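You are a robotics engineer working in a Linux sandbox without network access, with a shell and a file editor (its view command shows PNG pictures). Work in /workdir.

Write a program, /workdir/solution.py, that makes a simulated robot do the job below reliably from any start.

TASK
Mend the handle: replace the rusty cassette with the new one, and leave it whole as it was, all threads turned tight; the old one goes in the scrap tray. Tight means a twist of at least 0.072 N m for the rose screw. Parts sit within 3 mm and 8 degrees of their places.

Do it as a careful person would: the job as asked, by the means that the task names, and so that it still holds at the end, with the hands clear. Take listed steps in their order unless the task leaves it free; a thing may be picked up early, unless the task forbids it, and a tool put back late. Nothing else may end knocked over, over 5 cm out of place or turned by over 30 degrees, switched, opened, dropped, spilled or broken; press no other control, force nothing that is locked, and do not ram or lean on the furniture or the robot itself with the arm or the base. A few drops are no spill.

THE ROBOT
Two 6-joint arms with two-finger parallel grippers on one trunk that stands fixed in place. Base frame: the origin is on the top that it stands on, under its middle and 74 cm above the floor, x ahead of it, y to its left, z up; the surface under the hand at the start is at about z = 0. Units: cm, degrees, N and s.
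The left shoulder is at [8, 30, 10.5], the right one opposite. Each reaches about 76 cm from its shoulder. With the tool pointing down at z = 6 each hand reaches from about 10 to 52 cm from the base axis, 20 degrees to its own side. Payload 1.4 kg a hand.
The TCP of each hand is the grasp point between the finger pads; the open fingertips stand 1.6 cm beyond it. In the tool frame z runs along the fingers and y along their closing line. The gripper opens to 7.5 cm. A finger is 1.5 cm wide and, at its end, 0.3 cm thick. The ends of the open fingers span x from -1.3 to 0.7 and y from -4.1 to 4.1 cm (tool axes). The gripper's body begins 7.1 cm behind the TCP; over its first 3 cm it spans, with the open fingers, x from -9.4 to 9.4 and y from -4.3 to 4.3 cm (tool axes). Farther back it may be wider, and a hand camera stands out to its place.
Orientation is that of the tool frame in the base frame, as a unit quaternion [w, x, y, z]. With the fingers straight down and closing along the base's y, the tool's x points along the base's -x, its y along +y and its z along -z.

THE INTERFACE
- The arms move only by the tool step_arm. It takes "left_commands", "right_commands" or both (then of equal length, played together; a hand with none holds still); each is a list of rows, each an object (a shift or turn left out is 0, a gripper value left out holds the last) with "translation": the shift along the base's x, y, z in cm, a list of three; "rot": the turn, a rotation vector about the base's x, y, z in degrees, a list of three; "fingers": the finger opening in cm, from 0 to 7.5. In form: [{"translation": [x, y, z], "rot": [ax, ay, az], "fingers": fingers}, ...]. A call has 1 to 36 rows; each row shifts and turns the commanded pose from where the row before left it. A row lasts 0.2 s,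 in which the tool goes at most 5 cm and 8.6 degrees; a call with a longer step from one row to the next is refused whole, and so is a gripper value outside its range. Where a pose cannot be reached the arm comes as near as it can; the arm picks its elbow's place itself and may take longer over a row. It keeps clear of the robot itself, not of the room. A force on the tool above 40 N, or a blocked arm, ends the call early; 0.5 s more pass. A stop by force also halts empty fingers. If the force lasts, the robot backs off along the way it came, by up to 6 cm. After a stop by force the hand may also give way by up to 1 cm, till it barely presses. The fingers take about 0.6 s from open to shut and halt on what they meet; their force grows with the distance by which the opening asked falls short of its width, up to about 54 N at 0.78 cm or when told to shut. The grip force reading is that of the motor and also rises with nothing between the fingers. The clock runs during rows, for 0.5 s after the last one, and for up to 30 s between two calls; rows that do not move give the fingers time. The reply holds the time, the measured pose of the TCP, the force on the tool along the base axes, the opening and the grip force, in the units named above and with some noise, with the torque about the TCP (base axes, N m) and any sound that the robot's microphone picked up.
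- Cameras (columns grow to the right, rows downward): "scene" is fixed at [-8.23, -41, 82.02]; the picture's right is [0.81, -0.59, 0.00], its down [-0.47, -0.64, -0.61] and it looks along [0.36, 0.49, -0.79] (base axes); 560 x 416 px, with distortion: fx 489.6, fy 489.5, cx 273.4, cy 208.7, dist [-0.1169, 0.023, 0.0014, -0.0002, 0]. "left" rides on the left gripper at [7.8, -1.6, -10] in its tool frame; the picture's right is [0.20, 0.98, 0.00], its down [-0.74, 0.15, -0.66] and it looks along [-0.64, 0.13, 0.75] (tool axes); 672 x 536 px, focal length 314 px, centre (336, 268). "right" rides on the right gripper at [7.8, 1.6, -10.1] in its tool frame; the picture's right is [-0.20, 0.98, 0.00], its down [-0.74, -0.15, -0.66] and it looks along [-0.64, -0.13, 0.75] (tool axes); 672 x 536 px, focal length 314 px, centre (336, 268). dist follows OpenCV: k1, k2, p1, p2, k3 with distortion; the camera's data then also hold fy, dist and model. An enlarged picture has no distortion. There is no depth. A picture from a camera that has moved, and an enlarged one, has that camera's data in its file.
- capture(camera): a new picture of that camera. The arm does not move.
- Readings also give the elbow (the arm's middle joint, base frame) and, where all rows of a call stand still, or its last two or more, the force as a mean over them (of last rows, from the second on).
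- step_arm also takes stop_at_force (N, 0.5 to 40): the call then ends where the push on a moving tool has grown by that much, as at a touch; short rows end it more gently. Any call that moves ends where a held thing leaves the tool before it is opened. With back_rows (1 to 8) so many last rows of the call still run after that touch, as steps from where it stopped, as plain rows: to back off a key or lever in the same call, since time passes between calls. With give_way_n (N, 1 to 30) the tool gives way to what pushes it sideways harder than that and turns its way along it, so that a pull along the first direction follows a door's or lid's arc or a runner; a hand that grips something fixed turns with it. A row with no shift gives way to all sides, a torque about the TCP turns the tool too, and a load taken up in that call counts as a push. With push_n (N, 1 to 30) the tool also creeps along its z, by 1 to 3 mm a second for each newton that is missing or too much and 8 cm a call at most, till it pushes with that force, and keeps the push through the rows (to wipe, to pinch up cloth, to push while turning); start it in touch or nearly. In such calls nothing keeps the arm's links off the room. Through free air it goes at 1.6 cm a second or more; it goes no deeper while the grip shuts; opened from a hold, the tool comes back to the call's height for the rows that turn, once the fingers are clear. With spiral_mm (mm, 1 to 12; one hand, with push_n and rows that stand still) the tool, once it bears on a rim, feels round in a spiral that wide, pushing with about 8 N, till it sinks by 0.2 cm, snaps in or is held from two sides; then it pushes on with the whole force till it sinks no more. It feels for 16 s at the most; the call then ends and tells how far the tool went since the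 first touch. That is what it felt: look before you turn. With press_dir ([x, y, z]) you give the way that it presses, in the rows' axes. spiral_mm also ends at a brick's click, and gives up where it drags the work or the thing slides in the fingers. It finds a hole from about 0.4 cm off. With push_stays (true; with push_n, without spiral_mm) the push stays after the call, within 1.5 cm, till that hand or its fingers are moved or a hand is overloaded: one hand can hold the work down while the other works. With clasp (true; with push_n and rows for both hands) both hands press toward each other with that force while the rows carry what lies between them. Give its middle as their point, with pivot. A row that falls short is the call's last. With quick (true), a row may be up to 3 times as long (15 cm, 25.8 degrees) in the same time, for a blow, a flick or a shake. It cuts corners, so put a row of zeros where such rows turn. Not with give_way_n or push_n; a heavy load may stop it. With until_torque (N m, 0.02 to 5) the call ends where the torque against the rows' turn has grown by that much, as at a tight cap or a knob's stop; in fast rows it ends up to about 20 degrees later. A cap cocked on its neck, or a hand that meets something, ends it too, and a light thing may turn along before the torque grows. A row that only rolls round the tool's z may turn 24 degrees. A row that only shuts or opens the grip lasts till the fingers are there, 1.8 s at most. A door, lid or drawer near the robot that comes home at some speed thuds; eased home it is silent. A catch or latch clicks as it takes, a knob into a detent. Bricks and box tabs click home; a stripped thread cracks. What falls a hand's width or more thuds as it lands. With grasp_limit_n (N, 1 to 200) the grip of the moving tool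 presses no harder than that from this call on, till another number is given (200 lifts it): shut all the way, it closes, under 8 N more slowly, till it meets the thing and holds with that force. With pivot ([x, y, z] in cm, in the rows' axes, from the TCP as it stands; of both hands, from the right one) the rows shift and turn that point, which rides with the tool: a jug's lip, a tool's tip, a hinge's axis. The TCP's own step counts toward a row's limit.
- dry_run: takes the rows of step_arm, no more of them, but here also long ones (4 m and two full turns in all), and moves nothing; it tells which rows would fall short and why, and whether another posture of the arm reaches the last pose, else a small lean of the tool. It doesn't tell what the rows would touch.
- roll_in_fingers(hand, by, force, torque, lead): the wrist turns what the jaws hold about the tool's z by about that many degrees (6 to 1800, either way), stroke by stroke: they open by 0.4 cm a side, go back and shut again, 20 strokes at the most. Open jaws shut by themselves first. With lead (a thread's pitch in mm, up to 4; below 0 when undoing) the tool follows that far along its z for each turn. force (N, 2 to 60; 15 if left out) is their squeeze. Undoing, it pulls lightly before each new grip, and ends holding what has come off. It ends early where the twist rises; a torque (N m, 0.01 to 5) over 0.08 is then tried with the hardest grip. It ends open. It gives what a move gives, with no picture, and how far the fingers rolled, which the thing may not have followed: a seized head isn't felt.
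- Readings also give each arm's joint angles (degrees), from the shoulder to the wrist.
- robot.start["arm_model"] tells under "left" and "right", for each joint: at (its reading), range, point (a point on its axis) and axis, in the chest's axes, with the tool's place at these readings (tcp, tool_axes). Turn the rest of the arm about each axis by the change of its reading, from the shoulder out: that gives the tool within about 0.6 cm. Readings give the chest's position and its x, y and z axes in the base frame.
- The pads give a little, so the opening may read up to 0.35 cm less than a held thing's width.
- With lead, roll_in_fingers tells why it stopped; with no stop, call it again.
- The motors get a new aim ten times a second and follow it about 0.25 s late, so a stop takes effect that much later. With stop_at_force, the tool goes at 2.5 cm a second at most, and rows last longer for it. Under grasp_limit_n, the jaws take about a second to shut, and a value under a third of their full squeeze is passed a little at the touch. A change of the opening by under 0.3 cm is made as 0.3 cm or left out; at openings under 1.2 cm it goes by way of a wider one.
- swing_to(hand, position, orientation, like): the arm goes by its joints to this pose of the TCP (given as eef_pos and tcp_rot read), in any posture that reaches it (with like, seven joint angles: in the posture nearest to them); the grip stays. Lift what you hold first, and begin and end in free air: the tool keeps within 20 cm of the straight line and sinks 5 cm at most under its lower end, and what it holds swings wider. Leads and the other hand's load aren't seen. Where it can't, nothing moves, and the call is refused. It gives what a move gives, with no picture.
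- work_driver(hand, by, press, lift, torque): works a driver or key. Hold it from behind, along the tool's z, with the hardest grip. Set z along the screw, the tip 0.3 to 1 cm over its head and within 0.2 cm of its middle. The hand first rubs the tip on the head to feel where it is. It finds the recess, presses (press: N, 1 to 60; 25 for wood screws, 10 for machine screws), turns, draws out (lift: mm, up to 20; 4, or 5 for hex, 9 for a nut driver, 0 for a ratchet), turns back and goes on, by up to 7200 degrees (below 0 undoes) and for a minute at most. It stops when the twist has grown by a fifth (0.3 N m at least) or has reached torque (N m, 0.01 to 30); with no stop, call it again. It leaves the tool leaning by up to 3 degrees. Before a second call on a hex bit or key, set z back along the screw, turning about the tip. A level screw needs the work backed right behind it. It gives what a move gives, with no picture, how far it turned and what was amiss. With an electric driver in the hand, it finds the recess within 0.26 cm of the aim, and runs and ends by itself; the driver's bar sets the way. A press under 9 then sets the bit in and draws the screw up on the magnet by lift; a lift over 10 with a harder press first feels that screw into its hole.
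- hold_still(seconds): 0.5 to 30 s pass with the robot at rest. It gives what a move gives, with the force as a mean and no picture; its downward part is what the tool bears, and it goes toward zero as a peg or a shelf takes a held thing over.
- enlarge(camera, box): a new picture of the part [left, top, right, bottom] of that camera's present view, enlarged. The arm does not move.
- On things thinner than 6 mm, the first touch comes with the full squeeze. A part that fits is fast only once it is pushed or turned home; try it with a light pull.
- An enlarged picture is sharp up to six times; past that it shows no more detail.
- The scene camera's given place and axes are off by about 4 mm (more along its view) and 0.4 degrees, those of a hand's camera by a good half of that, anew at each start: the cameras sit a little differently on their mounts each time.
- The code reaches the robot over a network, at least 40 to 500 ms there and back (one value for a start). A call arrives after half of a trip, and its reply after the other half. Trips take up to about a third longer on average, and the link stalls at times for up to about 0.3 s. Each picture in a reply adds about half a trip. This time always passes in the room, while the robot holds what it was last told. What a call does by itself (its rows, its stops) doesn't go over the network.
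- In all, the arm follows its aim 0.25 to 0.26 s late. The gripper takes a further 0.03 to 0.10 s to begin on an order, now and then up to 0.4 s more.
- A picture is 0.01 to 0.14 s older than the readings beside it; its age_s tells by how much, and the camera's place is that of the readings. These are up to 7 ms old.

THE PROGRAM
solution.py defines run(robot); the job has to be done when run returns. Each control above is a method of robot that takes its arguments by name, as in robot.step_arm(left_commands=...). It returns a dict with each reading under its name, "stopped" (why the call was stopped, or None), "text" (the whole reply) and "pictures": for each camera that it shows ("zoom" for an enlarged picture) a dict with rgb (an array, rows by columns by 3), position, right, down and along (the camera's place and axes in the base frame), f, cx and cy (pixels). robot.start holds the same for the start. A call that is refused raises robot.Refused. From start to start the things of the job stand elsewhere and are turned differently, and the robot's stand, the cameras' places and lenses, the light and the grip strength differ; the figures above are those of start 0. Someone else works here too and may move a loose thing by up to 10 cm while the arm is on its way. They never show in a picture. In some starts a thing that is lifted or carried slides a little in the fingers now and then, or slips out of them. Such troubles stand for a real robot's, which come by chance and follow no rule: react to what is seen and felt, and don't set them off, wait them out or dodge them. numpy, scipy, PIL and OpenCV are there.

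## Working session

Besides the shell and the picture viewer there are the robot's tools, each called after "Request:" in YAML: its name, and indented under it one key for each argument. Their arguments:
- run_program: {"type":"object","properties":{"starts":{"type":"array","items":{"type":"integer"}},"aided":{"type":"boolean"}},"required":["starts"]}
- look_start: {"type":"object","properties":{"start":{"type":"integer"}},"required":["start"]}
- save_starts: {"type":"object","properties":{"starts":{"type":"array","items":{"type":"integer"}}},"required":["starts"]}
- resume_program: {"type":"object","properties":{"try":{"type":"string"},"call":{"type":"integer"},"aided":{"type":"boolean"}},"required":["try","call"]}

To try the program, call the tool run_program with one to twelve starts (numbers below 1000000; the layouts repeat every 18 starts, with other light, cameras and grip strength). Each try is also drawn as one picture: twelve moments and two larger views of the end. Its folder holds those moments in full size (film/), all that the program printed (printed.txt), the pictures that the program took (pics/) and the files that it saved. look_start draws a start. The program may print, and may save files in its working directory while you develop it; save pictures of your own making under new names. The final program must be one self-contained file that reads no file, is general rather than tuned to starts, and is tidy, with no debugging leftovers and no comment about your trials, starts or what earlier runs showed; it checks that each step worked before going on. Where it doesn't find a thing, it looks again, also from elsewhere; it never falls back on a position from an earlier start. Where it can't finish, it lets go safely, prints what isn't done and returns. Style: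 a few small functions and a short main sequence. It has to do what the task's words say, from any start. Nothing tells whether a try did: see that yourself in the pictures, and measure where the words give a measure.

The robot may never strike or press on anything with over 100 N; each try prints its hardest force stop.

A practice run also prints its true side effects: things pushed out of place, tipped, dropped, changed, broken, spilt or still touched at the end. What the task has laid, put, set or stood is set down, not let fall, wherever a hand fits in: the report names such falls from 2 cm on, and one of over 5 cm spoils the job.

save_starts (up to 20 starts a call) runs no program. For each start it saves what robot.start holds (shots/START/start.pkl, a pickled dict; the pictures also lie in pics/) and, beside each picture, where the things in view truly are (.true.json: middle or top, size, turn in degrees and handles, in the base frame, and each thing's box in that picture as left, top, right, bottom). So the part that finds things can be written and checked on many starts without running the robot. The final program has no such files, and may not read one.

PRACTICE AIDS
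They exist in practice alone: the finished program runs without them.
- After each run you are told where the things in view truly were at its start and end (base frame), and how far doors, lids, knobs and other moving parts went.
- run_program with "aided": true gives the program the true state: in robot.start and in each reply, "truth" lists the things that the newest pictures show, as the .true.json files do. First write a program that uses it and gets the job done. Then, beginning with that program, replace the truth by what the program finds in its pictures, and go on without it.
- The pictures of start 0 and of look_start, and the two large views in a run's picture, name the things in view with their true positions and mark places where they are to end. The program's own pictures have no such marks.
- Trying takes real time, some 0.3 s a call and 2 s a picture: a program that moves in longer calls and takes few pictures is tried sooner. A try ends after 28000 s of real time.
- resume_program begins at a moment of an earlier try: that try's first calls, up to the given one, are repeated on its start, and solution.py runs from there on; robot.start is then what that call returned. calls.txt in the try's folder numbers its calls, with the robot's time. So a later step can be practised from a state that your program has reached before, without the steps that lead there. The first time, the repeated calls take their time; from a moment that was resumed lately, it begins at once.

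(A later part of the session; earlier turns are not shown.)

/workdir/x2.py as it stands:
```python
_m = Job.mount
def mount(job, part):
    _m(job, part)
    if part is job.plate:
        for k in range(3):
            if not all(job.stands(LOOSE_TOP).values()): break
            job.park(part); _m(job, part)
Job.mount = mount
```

```bash
cd /workdir && cat build.sh && wc -l src/*.py x2.py && cat src/4_job.py
```

```text
if [ "$1" = final ]; then cat src/[1-4]_*.py | grep -v '#DEV$' > solution.py; else cat src/[1-4]_*.py src/dev.py $@ src/dev_end.py > solution.py; fi
python3 -m py_compile solution.py
  105 src/1_geo.py
  151 src/2_see.py
  247 src/2_shape.py
  253 src/3_hand.py
  538 src/4_job.py
   73 src/dev.py
    8 src/dev_end.py
    8 x2.py
 1383 total
# ---------------------------------------------------------------- the things

# Table, door, latch, tabs, screw stand and spindle.
FIXED = [(np.eye(4), *solid) for solid in [
    (0, 0, 0, 0, 200, 0), (-7, 7, -6, 15, 0, DOOR_TOP), (-1.5, 1.5, -7.6, -6, 0, 3), (-9.4, 9.4, 3, 6, 0, 1),
    (7.5, 14.5, -15.5, -12.5, .3, 1.9), (-.4, .4, -.4, .4, 0, SPINDLE_TOP)]]
FINGER = np.array([[x, thick * side, z] for z, thick, back, front in [
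    (1.6, .35, -.6, .6), (.4, .6, -1.5, .7), (-1, 1.1, -2.8, 1), (-2.5, 1.8, -4, 1.5), (-4, 2.5, -5, 2)]
    for x in np.linspace(back, front, 5) for side in (0, 1)])
BODY = grid(np.linspace(-4.5, 9.4, 15), np.linspace(-4.3, 4.3, 9), [-7.1])
CAGE, NARROW, WIDE = 1, 1.45, 3   # openings round a screw: guiding it, clear of it, and clear of it when it leans
ABOVE_SCREW = PLATE_TOP + 1.3   # the fingertips' height between two strokes
PLAY_OPEN = 1.4             # the fingers come round a part with so much to spare


def near(A, B, period, within=.3):
    """Whether two poses are the same, to so much on the spindle and twice that elsewhere."""
    return (norm((A - B)[:3, 3]) < within * (1 if on_spindle(B) else 3)
            and abs(wrap(yaw_of(A) - yaw_of(B), period)) < (8 if on_spindle(B) else 16))


def hand_points(opening):
    finger = FINGER + [0, opening / 2, 0]
    return np.r_[finger, finger * [1, -1, 1], BODY]


def clear(points, solids, margin=.25):
    return not any(((outside(apply(inv(T), points), *box) < radius + margin) & (points[:, 2] < top + .05)).any()
                   for T, *box, radius, top in solids)


def way_out(T):
    """How far a part at T has to go straight up to be free."""
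    return SPINDLE_TOP + .4 - T[2, 3] if on_spindle(T) else 3


def grasp(part, yaw, lean):
    """The tool's pose in the part's frame."""
    return pose([0, 0, part.tip + .55 * np.sin(np.radians(lean))], down(yaw, lean)) @ pose([0, 0, -TIP])


def spots(places, z, yaws=range(0, 360, 30)):
    return [flat(x, y, z, yaw) for x, y in places for yaw in yaws]


def corners():
    """Places on the door's corners where the plate's screws hang free on both sides."""
    inward = np.sign(DOOR.mean(0) - DOOR)
    return [flat(*(corner + .56 * way), heading(way) + turn) for corner, way in zip(DOOR, inward) for turn in (0, 180)]


# ---------------------------------------------------------------- the work

class Job:
    def __init__(self, robot):
        self.robot = robot
        self.hands = [Hand(robot, side) for side in ("left", "right")]
        self.hand = None        # the one at work
        self.held = None        # the held part's pose in the tool's frame
        *self.parts, self.tray = handle_parts()
        self.lever, self.cover, self.plate, self.rusty, self.new = self.parts
        for part in self.parts[:4]:
            part.T = part.mounted()[0]
        self.origin = None      # of the door's frame
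        self.sighted = None     # the yaw at a screw for which the hand's errors are known
        self.tried = []         # poses of the tool that something was in the way of

    # ---- hands

    def use(self, hand):
        if self.hand not in (None, hand):
            self.go_home()
        self.hand = hand

    def use_nearest(self, point):
        if self.held is None:
            self.use(min(self.hands, key=lambda hand: norm(point - hand.base[:2]) - 8 * (hand is self.hand)))

    def go_home(self):
        hand, self.hand = self.hand, None
        hand.travel(hand.true(hand.home, hand.joints(hand.home)), fingers=7.5)

    def look_at(self, point, turn=0, short=2):
        """Takes the hand to where its camera looks down on the point."""
        hand = self.hand
        towards = np.r_[min(point[0], 12), point[1]] - hand.base[:2]
        spot = hand.base[:2] + unit(towards) * np.clip(norm(towards) - short, 15, 44)
        hand.travel(pose([*spot, 15], down(heading(towards) + turn, 8)))

    # ---- finding things

    def survey(self):
        """Finds the door, and lets each hand learn its errors by it."""
        scene = View(self.robot.start["pictures"]["scene"])
        self.origin = match_door(scene, grid(np.arange(15, 45, .7), np.arange(-35, 25, .7), [0], [0]))[:3, 3]
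        print("door", self.origin, true_things("rose cover"))  #DEV
        for hand in self.hands:
            hand.origin = self.origin
            self.use(hand)
            hand.grip(7.5)
            seen, tips = 0, [side for side in (1, -1) if not hand.sight_tip(side)]
            for turn, short in ((0, 4), (45, 2), (-45, 2), (20, 8), (-20, 0), (0, 10)):
                self.look_at([0, 4.5], turn, short)
                seen += hand.sight_door(first=not seen)
                tips = [side for side in tips if not hand.sight_tip(side)]
                if seen >= 3 and not tips:
                    break
            print("   tips left", tips, hand.error[MOUNT])  #DEV
            if not seen:
                raise Failed(f"the {hand.side} hand does not see the door")

    def close_look(self, part, T, reach=1, turn=10):
        """The part's pose near T by an enlarged picture, or None."""
        view = self.hand.zoom(apply(T, np.concatenate(part.bodies)), reach + .3)
        found = part.measure(view, T, reach, turn)
        report(self, part, view, T, found)  #DEV
        return found if found is not None and found[2, 3] > T[2, 3] - .8 else None

    def spot(self, part):
        """Looks for the part from where the hand is. Tells whether it was found."""
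        view, known = self.hand.look(), part.T is not None
        report(self, part, view, None, None)  #DEV
        guesses = part.likely(view, resting(part, self.origin, yaw_of(part.T) if known else 0))
        if known:
            guesses = [T for T in (part.T, *part.mounted()[:1]) if view.shows(view.project(T[:3, 3]))] + guesses
        for T in guesses:
            T = self.close_look(part, T, 1.2, 44 if part is self.plate else 90)
            if T is not None and not any(norm((other.T - T)[:3, 3]) < .5 for other in self.others(part)):
                part.T = T
                return True
        return False

    def find(self, part):
        """Looks for the part where it was or seems to be, then all over the table."""
        scene = View(self.robot.capture(camera="scene")["pictures"]["scene"])
        scene.T = pose(-self.origin) @ scene.T
        hints = [T[:2, 3] for T in (part.T, *part.likely(scene, resting(part, self.origin))[:1]) if T is not None]
        table = grid([16, 28, 40], np.arange(-40, 40, 14)) - self.origin[:2]
        for point in hints + sorted(table, key=lambda point: norm(point - (hints + [0])[0])):
            self.use_nearest(point)
            self.look_at(point)
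            self.hand.sight_door()
            if self.spot(part):
                return
        raise Failed(f"the {part.name} cannot be found")

    def locate(self, part):
        T = self.close_look(part, part.T)
        if T is None:
            raise Failed("it is not where it was")
        part.T = T

    def see_held(self, part):
        """Notes how the part truly sits in the fingers."""
        T = self.close_look(part, self.hand.tool @ self.held)
        if T is not None:
            self.held = inv(self.hand.tool) @ T

    # ---- planning

    def others(self, part):
        return [other for other in self.parts if other is not part and other.T is not None]

    def solids(self, part):
        """What stands in the way of a hand that moves the part."""
        pole = (pose(-self.origin), 0, 0, 0, 0, 5.5, 99)
        walls = [] if self.tray.T is None else [(self.tray.T, *box, .1, self.tray.height) for box in (
            (-6, 6, 5, 5), (-6, 6, -5, -5), (6, 6, -5, 5), (-6, -6, -5, 5))]
< truncated lines 223-279 >
...  for place in sorted(goals, key=lambda place: self.cost(self.hand, place @ G)):
                if self.usable(self.hand, part, place, G, spare=0):
                    return place
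        raise Failed("the hand cannot put it down anywhere")

    # ---- moving parts

    def bring(self, part, places):
        """Takes the part to one of the places(), through whatever happens to it on the way."""
        self.tried, laid = [], False
        for _ in range(10):
            try:
                if self.held is None:
                    if (laid or not part.snaps) and any(near(part.T, place, part.period) for place in places()):
                        return
                    self.pick(part, places())
                if self.held is not None:
                    laid = False
                    self.put(part, self.choose_place(part, places()))
                    laid = True
            except Failed as trouble:
                print(f"The {part.name}: {trouble}.")
                self.recover(part)
                if isinstance(trouble, Stuck) and part is self.plate:
                    for y in SCREWS:
                        self.undo(y, 2)
        raise Failed(f"the {part.name} could not be moved")

    def park(self, part):
        self.bring(part, lambda: self.parking(part))

    def mount(self, part):
        self.bring(part, part.mounted)

    def holds(self, part):
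        return self.held is not None and abs(self.hand.width - 2 * part.radius) < .5

    def recover(self, part):
        """Comes straight up, and looks for the part unless it is still in the fingers."""
        hand = self.hand
        hand.step([{}] * 4)
        if not self.holds(part):
            self.held = None
            hand.grip(min(7.5, 2 * part.radius + PLAY_OPEN))
        hand.move(hand.within_reach(raised(hand.tool, max(0, 11 - hand.tool[2, 3]))), speed=.8)
        if self.held is None:
            self.find(part)

    def pick(self, part, places):
        """Takes the part up, unless it turns out to lie otherwise than was planned for."""
        hand, G = self.choose_grasp(part, places)
        print("PLAN", part.name, hand.side, "yaw", round(yaw_of(part.T @ G)), "lean", round(180 - tilt_of(G)), TRUTH.get("t"), "call", TRUTH.get("n"))  #DEV
        self.use(hand)
        hand.travel(raised(part.T @ G, way_out(part.T)), fingers=min(7.5, 2 * part.radius + PLAY_OPEN))
        hand.sight_door()
        expected = part.T
        self.locate(part)
        if not near(part.T, expected, part.period, .4):
            return
        goal = part.T @ G
        hand.settle(raised(goal, min(way_out(part.T), part.height + .3)), .12)
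        self.lower(goal, .3)
        hand.settle(goal)
        hand.grip(0)
        print("   gripped", hand.width, hand.force, (inv(goal) @ hand.tool)[:3, 3])  #DEV
        self.held = inv(G)
        if not self.holds(part):
            raise Failed("it is not between the fingers")
        for force in (40, 40) if part.snaps else (15, 25):
            if hand.move(raised(goal, way_out(part.T)), speed=.8, stop_at_force=force) or not self.holds(part):
                break
        else:
            hand.move(goal, speed=.4, stop_at_force=8)
            self.held = None
            raise Stuck("it does not come off")
        print("   lifted", hand.width, hand.force, (inv(raised(goal, way_out(part.T))) @ hand.tool)[:3, 3])  #DEV
        if not self.holds(part):
            raise Failed("it has slipped out of the fingers")

    def lower(self, goal, slack, beyond=0):
        """Goes down to the goal. A stop on the way may be the joints' friction, so it tries again."""
        for force in (8, 8, 12):
            self.hand.move(raised(goal, -beyond), speed=.4, stop_at_force=force)
            print("   lowered", self.hand.force, (self.hand.tool - goal)[:3, 3], rotvec(self.hand.tool[:3, :3] @ goal[:3, :3].T))  #DEV
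            if (self.hand.tool - goal)[2, 3] < slack:
                return
        self.tried.append(goal)
        raise Failed("something is in the way down")

    def put(self, part, place):
        hand = self.hand
        print("   to", place[:3, 3], round(yaw_of(place)), "yaw", round(yaw_of(place @ inv(self.held))), TRUTH.get("t"), "call", TRUTH.get("n"))  #DEV
        hand.travel(raised(place, way_out(place) + .5) @ inv(self.held))
        hand.sight_door()
        if part is self.rusty and place[2, 3] < DOOR_TOP:
            self.check_tray()
        self.see_held(part)
        goal = place @ inv(self.held)
        if not self.holds(part) or not self.usable(hand, part, place, inv(self.held), spare=-.5):
            raise Failed("it has slid in the fingers")
        hand.settle(raised(goal, way_out(place) - .1 if on_spindle(place) else 2), .05)
        if part is self.plate and on_spindle(place):
            goal = self.line_up_screws(self.line_up_screws(goal, 2), .9)
            self.hand.move(raised(goal, .45), speed=.1); print("   entered", (hand.tool - goal)[:3, 3], self.heads(LOOSE_TOP), hand.force); screws(hand, "entered")  #DEV
        self.lower(goal, .25 if on_spindle(place) and not part.snaps else .8, beyond=.2)
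        if part.snaps and on_spindle(place):
            self.snap_home(goal)
        else:
            hand.move(raised(goal, max(0, (hand.tool - goal)[2, 3])))
        part.T, self.held = place, None
        hand.grip(min(7.5, 2 * part.radius + PLAY_OPEN))
        hand.move(raised(goal, way_out(place)))
        self.locate(part)

    def line_up_screws(self, goal, height):
        """Lowers the plate to that height over the goal. Gives the goal at which its screws meet their threads."""
        hand = self.hand
        self.lower(raised(goal, height), .3)
        hand.sight_door()
        for _ in range(4):
            height = (hand.tool - goal)[2, 3]
            first, second = self.heads(TIGHT_TOP + height)
            shift, turn = -(first + second) / 2, np.degrees((first - second)[0] / np.ptp(SCREWS))
            print("   line up", round(height, 2), first[:2], second[:2], round(turn, 1), hand.force); screws(hand, "hanging")  #DEV
            if not norm(shift) < .4:
                break
            goal = flat(*shift, np.clip(turn, -3, 3)) @ raised(hand.tool, -height)
            if norm(shift) < .04 and abs(turn) < 1:
                break
            hand.settle(raised(goal, height), .03)
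        return goal

    def heads(self, top):
        """How far each screw's head seems to be from where it is when it stands upright with its top at that height."""
        places = np.array([[0, y, top] for y in SCREWS])
        view = self.hand.zoom(places, 1.5)
        dump("heads", self.hand, view, top=top)  #DEV
        return [screw_head(view, pose(place)) - place for place in places]

    def check_tray(self):
        """Makes sure that the tray is still under the hand."""
        expected = self.tray.T
        found = self.close_look(self.tray, expected)
        if found is not None:
            self.tray.T = found
        elif not self.spot(self.tray):
            self.find(self.tray)
        if not near(self.tray.T, expected, 180):
            raise Failed("the tray has moved")

    def snap_home(self, goal):
        """Presses harder and harder till the part is heard to snap."""
        hand = self.hand
        hand.heard = ""
        for depth in np.arange(1, 3, .3):
            pressed = hand.move(raised(goal, -depth), speed=.2)
            print("   pressed", hand.force, (hand.tool - goal)[:3, 3], hand.width)  #DEV
            if "snap" in hand.heard or not pressed:
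                break
        hand.move(raised(hand.tool, .1))
        if "snap" not in hand.heard:
            raise Failed("it does not snap home")

    # ---- screws

    def choose_stroke(self, y):
        """Takes the hand that can turn farthest at the screw. Gives the yaws of its stroke to the left."""
        def stroke(hand):
            runs = groupby(range(-88, 89, 8), lambda yaw: hand.reaches(at_screw(y * 1.4, yaw, ABOVE_SCREW)))
            return max((list(run) for reached, run in runs if reached), key=len, default=[])

        self.use(max(self.hands, key=lambda hand: len(stroke(hand)) + 2 * (hand is self.hand)))
        yaws = stroke(self.hand)
        if len(yaws) < 4:
            raise Failed("no hand reaches the screws")
        return steps(yaws[0], yaws[-1])

    def feel_plate(self, y, yaw):
        """Lowers the fingers round the screw. Gives the height at which they touch the plate."""
        hand, self.sighted = self.hand, None
        hand.travel(at_screw(y, yaw, SPINDLE_TOP + 1.5), fingers=WIDE)
        hand.sight_door()
        way = [hand.within_reach(at_screw(y, yaw, z)) for z in (SPINDLE_TOP + .3, 7.6)]
        hand.follow(way, speed=.5, stop_at_force=10)
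        hand.settle(way[-1], .05)
        hand.move(at_screw(y, yaw, PLATE_TOP + .4), speed=.3, stop_at_force=8)
        hand.move(at_screw(y, yaw, PLATE_TOP - .5), speed=.1, stop_at_force=4)
        print("   touch", hand.force, hand.tool[:3, 3])  #DEV
        if abs(hand.tool[2, 3] - TIP - PLATE_TOP) > .3:
            raise Failed("the fingers do not come down round the screw")
        return hand.tool[2, 3] - TIP

    def stroke(self, y, yaws, z, pace=25, **options):
        """Grips the screw with the tips at height z and turns it through the yaws. Tells whether it held it."""
        hand = self.hand
        self.roll_back(y, yaws[0])
        if self.sighted != yaws[0]:
            hand.sight_door()
            hand.settle(at_screw(y, yaws[0], ABOVE_SCREW))
        rows = hand.rows([at_screw(y, yaws[0], z)], .8) + [{}, {"fingers": 0}]
        turn = [at_screw(y, yaw, z) for yaw in yaws[1:]]
        if pace > 8:
            hand.step(rows + hand.rows(turn, turn=pace) + [{}], quick=True)
        elif hand.step(rows + [{}]):
            hand.step(hand.rows(turn, turn=pace) + [{}], **options)
        print("    ", (hand.tool - at_screw(y, 0, z))[:3, 3], round(z, 2), hand.force, hand.twist, hand.width, TRUTH["t"])  #DEV
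        self.sighted = yaws[0] if .55 < hand.width < 1 else None
        return self.sighted is not None

    def roll_back(self, y, yaw):
        """Lets go and turns to the yaw, above the screw and away from the spindle."""
        hand = self.hand
        yaws, goal = steps(wrap(yaw_of(hand.tool) - 90 * np.sign(y)), yaw), at_screw(y, yaw, ABOVE_SCREW)
        rows = [{"fingers": max(hand.width, NARROW)}] + hand.rows([at_screw(y * 1.05, yaws[0], ABOVE_SCREW)]) + [{}]
        rows += hand.rows([at_screw(y * 1.4, yaw, ABOVE_SCREW) for yaw in yaws[1:]], turn=25)
        hand.step(rows + hand.rows([goal]) + [{"fingers": NARROW}], quick=True)
        print("  | back", (hand.tool - goal)[:3, 3], hand.force, end="")  #DEV
        if norm((hand.tool - goal)[:3, 3]) > .2 or abs((inv(goal) @ hand.tool)[1, 3]) > .12:
            hand.settle(goal, .1)

    def spin(self, y, yaws, level, out, turns):
        """Turns a screw that stands out by so many turns. After a missed grip it starts from square on."""
        way, misses = np.sign(yaws[-1] - yaws[0]), 0
        while turns > 0:
            stroke = yaws[np.argmax(abs(yaws) < 52):] if out < .3 or misses else yaws
            if self.stroke(y, stroke, level + np.clip(PITCH * out, 0, .3)):
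                turns, out, misses = turns - np.ptp(stroke) / 360, out + way * np.ptp(stroke) / 360, 0
            elif (misses := misses + 1) > 2:
                raise Failed("the fingers have lost the screw")

    def leave_screw(self, y, yaws):
        self.roll_back(y, square_on(yaws))
        way = [self.hand.within_reach(at_screw(y * 1.4, square_on(yaws), z)) for z in (7, 10)]
        self.hand.follow(way, stop_at_force=15)

    def stand_up(self, y, yaws, z):
        """Rights a loose screw from two sides without squeezing it, so that it sinks into its thread."""
        hand, way = self.hand, steps(square_on(yaws), yaws[abs(yaws).argmax()])
        rows = hand.rows([at_screw(y, way[0], z)]) + [{}, {"fingers": CAGE}, {}, {}, {"fingers": 2.5}]
        rows += hand.rows([at_screw(y * 1.4, yaw, z) for yaw in way])
        for out, opening in ((1.26, 2), (1.12, 1.5), (1, CAGE)):
            rows += hand.rows([at_screw(y * out, way[-1], z)]) + [{}, {"fingers": opening}]
        hand.step(rows + [{}, {}], stop_at_force=20)

    def stands(self, top):
        """For each screw, whether it is seen upright in its hole with its top at that height."""
        self.use_nearest(np.zeros(2))
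        self.hand.travel(pose([-2, 0, 13], down(0)))
        self.hand.sight_door()
        offsets = self.heads(top)
        print("HEADS", top, offsets); screws(self.hand, "truly", True)  #DEV
        return {y: norm(offset) < .12 for y, offset in zip(SCREWS, offsets)}

    def undo(self, y, turns=THREAD + 1.4):
        yaws = self.choose_stroke(y)
        print("SCREW", y, self.hand.side, yaws[0], yaws[-1], TRUTH.get("t"), "call", TRUTH.get("n"))  #DEV
        self.spin(y, yaws, self.feel_plate(y, square_on(yaws)), 0, turns)
        self.leave_screw(y, yaws)

    def tighten(self, y, upright):
        """Stands the loose screw up in its thread, runs it down, and turns on till the fingers slip."""
        yaws = self.choose_stroke(y)[::-1]
        print("SCREW", y, self.hand.side, yaws[0], yaws[-1], TRUTH.get("t"), "call", TRUTH.get("n"))  #DEV
        level = self.feel_plate(y, square_on(yaws))
        if not upright:
            self.stand_up(y, yaws, level + .3)
            screws(self.hand, "stood")  #DEV
        self.spin(y, yaws, level, THREAD - .3, THREAD - 1)
        firm, stops = yaws[np.argmax(abs(yaws) < 52):], 0
        for _ in range(int(4 * 360 / np.ptp(firm))):
            held = self.stroke(y, firm, level + .05, pace=8, until_torque=1.6 * TIGHT)
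            stops = stops + 1 if held and self.hand.stopped else 0
            if stops == 2:
                break
        else:
            raise Failed("the screw does not get tight")
        self.stroke(y, firm[:4], level + .05, pace=5)
        self.leave_screw(y, yaws)


def square_on(yaws):
    return np.clip(0, yaws.min() + 12, yaws.max() - 12)


def steps(a, b):
    return np.linspace(a, b, int(abs(b - a) / 24) + 2)


def at_screw(y, yaw, z):
    """The tool with its tips at height z round a screw. At yaw 0 the fingers' slim side faces the spindle."""
    return pose([0, y, z + TIP], down(90 * np.sign(y) + yaw))


def run(robot):
    robot = Spy(robot)  #DEV
    job = Job(robot)
    STATE["job"] = job  #DEV
    job.survey()
    job.find(job.new)
    job.find(job.tray)
    job.park(job.lever)
    job.park(job.cover)
    for y in SCREWS:
        job.undo(y)
    job.park(job.plate)
    job.bring(job.rusty, lambda: [job.tray.T @ spot for spot in spots([(0, 0)], .4)])
    job.mount(job.new)
    job.mount(job.plate)
    for y, upright in job.stands(LOOSE_TOP).items():
        job.tighten(y, upright)
    job.stands(TIGHT_TOP)
    job.mount(job.cover)
    job.mount(job.lever)
    job.go_home()
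```

```bash
cd /workdir && cat src/1_geo.py src/3_hand.py
```

```text
"""Replace the rusty spring cassette of a door handle.

Lever and cover are pulled off, the screws are undone with the fingertips and travel in the rose
plate, the cassettes are swapped, and all is put back. Units are cm, degrees and N. Poses are 4x4
matrices in the door's frame: the base's axes, with the origin on the table under the spindle.
"""
from dataclasses import dataclass
from itertools import chain, groupby

import cv2
import numpy as np
from numpy.linalg import inv, norm
from scipy import ndimage
from scipy.optimize import least_squares
from scipy.spatial.transform import Rotation

DOOR_TOP, PLATE_TOP, SPINDLE_TOP = 3.5, 5.3, 8.5
DOOR = np.array([[-7, -6, DOOR_TOP], [7, -6, DOOR_TOP], [7, 15, DOOR_TOP], [-7, 15, DOOR_TOP]])
SCREWS = (1.8, -1.8)        # their places along y
PITCH, THREAD = .08, 6.6    # a screw's rise a turn, and its turns from tight to loose
TIGHT_TOP, LOOSE_TOP = 5.7, 6.2   # the height of a screw's top
TIP = 1.6                   # from the TCP to the fingertips
TIGHT = 0.072               # N m


class Failed(Exception):
    """A step did not work."""


class Stuck(Failed):
    """A part does not come off."""


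# ---------------------------------------------------------------- geometry

def rot(vector):
    return cv2.Rodrigues(np.radians(np.asarray(vector, float)))[0]


def rotvec(R):
    return np.degrees(cv2.Rodrigues(R)[0].ravel())


def pose(p=(0, 0, 0), R=np.eye(3)):
    T = np.eye(4)
    T[:3, :3], T[:3, 3] = R, p
    return T


def flat(x, y, z, yaw=0):
    return pose([x, y, z], rot([0, 0, yaw]))


def nudge(x):
    return pose(x[:3], rot(x[3:6]))


def about(point, vector):
    R = rot(vector)
    return pose(point - R @ point, R)


def raised(T, dz):
    return pose([0, 0, dz]) @ T


def down(yaw, lean=0):
    """Fingers down, the camera looking toward yaw, and the fingers leaning that way."""
    return rot([0, 0, yaw]) @ rot([0, -lean, 0]) @ np.diag([-1.0, 1, -1])


def apply(T, points):
    return np.asarray(points, float) @ T[:3, :3].T + T[:3, 3]


def unit(v):
    return v / np.maximum(norm(v, axis=-1, keepdims=True), 1e-9)


def wrap(angle, period=360):
    return (angle + period / 2) % period - period / 2


def heading(v):
    return np.degrees(np.arctan2(v[1], v[0]))


def yaw_of(T):
    return heading(T[:, 1]) - 90


def tilt_of(T):
    return np.degrees(np.arccos(np.clip(T[2, 2], -1, 1)))


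def grid(*axes):
    return np.stack(np.meshgrid(*axes, indexing="ij"), -1).reshape(-1, len(axes))


def outside(points, x0, x1, y0, y1):
    """How far the points lie outside a rectangle, seen from above."""
    x, y = points[..., 0], points[..., 1]
    return np.hypot(x - np.clip(x, x0, x1), y - np.clip(y, y0, y1))


# ---------------------------------------------------------------- the arms

JOINTS = [0, 1, 3, 4, 5, 6]
# How far the readings may be off: joints, camera mount, base, sag and wrist, which last, and the
# play of the tool's pose, which changes with the posture.
DOUBT = np.r_[1, .7, 1.2, 3, 3, 4, [.17] * 3, [.2] * 3, 1.5, 1.5, .7, .5, [.3] * 3, [.06] * 3, [.2] * 3]
MOUNT, PLAY = slice(6, 12), slice(19, 25)
TRAVEL = 13.6               # at this height of the TCP, hand and load clear everything


class Hand:
    """One arm, which learns from its camera how far its readings are from the truth."""

    def __init__(self, robot, side):
        self.robot, self.side = robot, side
        model, chest = robot.start["arm_model"][side], np.array(robot.start["chest position"])
        self.axis, self.point, self.zero, self.range = (
            np.array(model[key])[JOINTS] for key in ("axis", "point", "at", "range"))
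        self.point = self.point + chest
        axes = Rotation.from_matrix(np.transpose(model["tool_axes"])).as_matrix()
        self.rest = pose(model["tcp"] + chest, axes)
        self.origin = np.zeros(3)
        self.error, self.cov, self.learnt_at = np.zeros(len(DOUBT)), np.diag(DOUBT ** 2), np.zeros(6)
        self.heard = ""
        self.take(robot.start)
        self.aim = self.home = self.read
        self.wide = self.view(robot.start["pictures"][side])

    def take(self, reply):
        w, x, y, z = reply[self.side + "_tcp_rot"]
        self.read = pose(reply[self.side + "_eef_pos"], Rotation.from_quat([x, y, z, w]).as_matrix())
        self.q = np.array(reply[self.side + "_joint angles"])[JOINTS]
        self.width = reply[self.side + "_grip_width"]
        self.force = np.array(reply.get(self.side + "_mean force", reply[self.side + "_force"]))
        self.twist = reply[self.side + "_moment"][2]
        self.heard += str(reply.get("heard", ""))
        self.stopped = reply.get("stopped")
        self.reply = reply  #DEV

    def chain(self, q):
        """The tool's pose at these joint angles, and each joint's axis and place."""
        T, axes, points = np.eye(4), [], []
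        for axis, point, turn in zip(self.axis, self.point, q - self.zero):
            axes.append(T[:3, :3] @ axis)
            points.append(apply(T, point))
            T = T @ about(point, axis * turn)
        return T @ self.rest, np.array(axes), np.array(points)

    def joints(self, read):
        """The joint angles for a pose, or None."""
        q, azimuth = self.zero.copy(), heading(read[:3, 3] - self.point[0])
        q[0], q[5] = azimuth * self.axis[0, 2], wrap(yaw_of(read) - azimuth) * self.axis[5, 2]
        for _ in range(12):
            T, axes, points = self.chain(q)
            miss = np.r_[read[:3, 3] - T[:3, 3], rotvec(read[:3, :3] @ T[:3, :3].T)]
            if abs(miss).max() < .01:
                return q
            J = np.r_[np.radians(np.cross(axes, T[:3, 3] - points)).T, axes.T]
            step = np.linalg.solve(J.T @ J + 1e-6 * np.eye(6), J.T @ miss)
            q = q + step * min(1, 25 / abs(step).max())
        return None

    def fading(self, q):
        keep = np.ones(len(DOUBT))
        keep[PLAY] = np.exp(-norm((q - self.learnt_at) * [1, 1, 1, 1, 1, .2]) / 15)
        return keep

    def true(self, read, q, error=None):
        """Where the tool truly is when it reads so."""
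        e = self.error * self.fading(q) if error is None else error
        _, axes, points = self.chain(q)
        turns = e[:6].copy()
        turns[1] += e[15] * (norm(points[3, :2] - points[0, :2]) / 35 - 1)
        T = pose(e[12:15] - self.origin)
        for axis, point, turn in zip(axes, points, turns):
            T = T @ about(point, axis * turn)
        T = T @ pose(e[16:19] @ [axes[4], np.cross(axes[5], axes[4]), axes[5]]) @ read
        return pose(T[:3, 3] + e[19:22], rot(e[22:25]) @ T[:3, :3])

    @property
    def tool(self):
        return self.true(self.read, self.q)

    @property
    def base(self):
        return self.point[0] - self.origin

    def order(self, goal):
        """The reading at which the tool truly is at the goal, and its joint angles or None."""
        read, q = pose(self.origin) @ goal, self.q
        for _ in range(2):
            read = read @ inv(self.true(read, q)) @ goal
            q = self.joints(read)
            if q is None:
                return read, None
        return read @ inv(self.true(read, q)) @ goal, q

    def reaches(self, goal):
        q = self.order(goal)[1]
        return q is not None and q[2] > 20 and min((q - self.range[:, 0]).min(), (self.range[:, 1] - q).min()) > 2

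    def effort(self, goal):
        """Grows with the reach and with the wrist's roll."""
        out = goal[:2, 3] - self.base[:2]
        return norm(out) / 2 + abs(wrap(yaw_of(goal) - heading(out))) / 15

    def within_reach(self, goal):
        """The goal, leant outward as far as the arm needs that."""
        x, y = unit(goal[:2, 3] - self.base[:2])
        for lean in range(0, 46, 3):
            leant = about(goal[:3, 3], [lean * y, -lean * x, 0]) @ goal
            if self.reaches(leant):
                return leant
        raise Failed(f"the {self.side} hand cannot reach {goal[:3, 3].round(1)}")

    def hover(self, T, height):
        return self.within_reach(raised(T, height - T[2, 3]))

    # ---- moving

    def step(self, rows, **options):
        """Plays rows while the other hand holds its pose. Tells whether they ran to the end."""
        for i in range(0, len(rows), 36):
            commands = {side + "_commands": [{}] * len(rows[i:i + 36]) for side in ("left", "right")}
            commands[self.side + "_commands"] = rows[i:i + 36]
            reply = self.robot.step_arm(**commands, **options)
            self.take(reply)
            if self.stopped:
                print("   stop:", reply["stopped"][:80], self.tool[:3, 3])  #DEV
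                self.aim = self.read
                return False
        return True

    def rows(self, goals, speed=2.5, turn=8.4):
        """The rows that lead straight from goal to goal."""
        rows = []
        for goal in goals:
            read = self.order(goal)[0]
            rows += rows_between(self.aim, read, speed, turn)
            self.aim = read
        return rows

    def follow(self, goals, speed=2.5, **options):
        return self.step(self.rows(goals, speed) + [{}], **options)

    def travel(self, goal, fingers=None):
        """Up, across and down to the goal, leaning outward wherever the arm needs that."""
        goals = [self.within_reach(goal)]
        if norm((goal - self.tool)[:2, 3]) > 1.5 or abs(wrap(yaw_of(goal) - yaw_of(self.tool))) > 20:
            height = max(TRAVEL, goal[2, 3])
            a, b = (self.order(self.hover(T, height))[1] for T in (self.tool, goal))
            way = np.linspace(a, b, int(abs(b - a).max() / 24) + 2)
            goals = [self.hover(self.true(self.chain(q)[0], q), height) for q in way] + goals
        rows = self.rows(goals, 3)
        if fingers is not None:
            rows[len(rows) // 2]["fingers"] = fingers
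        if not self.step(rows + [{}]):
            raise Failed(f"the {self.side} hand was stopped on its way")

    def move(self, goal, **options):
        return self.follow([goal], **options)

    def settle(self, goal, within=.07):
        """In free air: takes out what the soft joints have left of the way to the goal."""
        read = self.order(goal)[0]
        rows = rows_between(self.aim, read)
        self.aim = read
        if norm(rows[0]["translation"]) > .03 or norm(rows[0]["rot"]) > .2:
            self.step(rows + [{}])
        for gain in (.9, .7, .6):
            shift, turn = read[:3, 3] - self.read[:3, 3], rotvec(read[:3, :3] @ self.read[:3, :3].T)
            if norm(shift) < within and norm(turn) < .7:
                break
            self.step(rows_between(pose(), nudge(gain * np.r_[shift, turn])) + [{}])

    def grip(self, opening):
        self.step([{"fingers": opening}, {}, {}])

    # ---- seeing

    def view(self, picture):
        view = View(picture)
        view.mount = inv(self.read) @ view.T
        view.T = self.camera(view)
        return view

    def camera(self, view):
        return self.tool @ view.mount @ nudge(self.error[MOUNT])

    def look(self):
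        self.wide = self.view(self.robot.capture(camera=self.side)["pictures"][self.side])
        return self.wide

    def zoom(self, points, margin):
        """An enlarged picture of the points and so many cm round them."""
        wide, points = self.wide, np.reshape(points, (-1, 3))
        wide.T = self.camera(wide)
        pixels = np.clip(wide.project(points), 0, wide.size)
        span = np.ptp(pixels, axis=0) + 2 * margin * wide.scale(points.mean(0))
        half = wide.size / 2 * np.clip(max(span / wide.size), 1 / 6, .9)
        middle = np.clip((pixels.min(0) + pixels.max(0)) / 2, half, wide.size - half)
        box = [int(round(edge)) for edge in np.r_[middle - half, middle + half]]
        return self.view(self.robot.enlarge(camera=self.side, box=box)["pictures"]["zoom"])

    def learn(self, view, misfit):
        """Kalman update of the arm's errors by misfit(tool, camera), unless that is implausible."""
        keep = self.fading(self.q)
        root = np.linalg.cholesky(self.cov * np.outer(keep, keep) + np.diag(DOUBT ** 2 * (1 - keep ** 2) + 1e-10))

        def residuals(z):
            error = self.error * keep + root @ z
            tool = self.true(self.read, self.q, error)
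            return np.r_[misfit(tool, tool @ view.mount @ nudge(error[MOUNT])), z]

        fit = least_squares(residuals, np.zeros(len(DOUBT)), method="lm", ftol=1e-3)
        self.cost = fit.cost  #DEV
        if fit.cost > 14:
            return False
        self.error, self.learnt_at = self.error * keep + root @ fit.x, self.q
        self.cov = root @ inv(fit.jac.T @ fit.jac) @ root.T
        view.T = self.camera(view)
        return True

    def sight_door(self, first=False):
        """Corrects the arm's errors by the door's edges. Tells whether enough of them were seen."""
        view = self.look()
        before = self.tool  #DEV
        if first:
            view.T = inv(match_door(view, grid(*[np.arange(-5, 5, .5)] * 2, [0], [-8, -4, 0, 4, 8]))) @ view.T
        edges = door_edges(view, 24 if first else 10)
        for kept in [edges] + [edges[:i] + edges[i + 1:] for i in range(len(edges))]:
            if len(kept) >= (3 if first else 2) and self.learn(view, lambda _, camera: edge_misfit(camera, kept)):
                print("   door", self.side, len(kept), "of", len(edges), round(self.cost, 1), self.tool[:3, 3] - before[:3, 3], rotvec(self.tool[:3, :3] @ before[:3, :3].T))  #DEV
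                return True
        print("   door NOT SEEN", self.side, len(edges)); dump("nodoor", self, view)  #DEV
        return False

    def sight_tip(self, side):
        """Corrects the camera's place on the hand by one fingertip."""
        corner = np.array([.57, side * (self.width / 2 + .15), TIP])
        view = self.zoom(apply(self.tool, corner), 0)
        pixel = fingertip(view)
        dump("tip", self, view)  #DEV
        return pixel is not None and self.learn(
            view, lambda tool, camera: (view.project(apply(tool, corner), camera) - pixel) / 2.5)


def rows_between(a, b, longest=4.5, widest=8.4):
    shift, turn = b[:3, 3] - a[:3, 3], rotvec(b[:3, :3] @ a[:3, :3].T)
    count = int(max(norm(shift) / longest, norm(turn) / widest)) + 1
    return [{"translation": (shift / count).tolist(), "rot": (turn / count).tolist()} for _ in range(count)]
```

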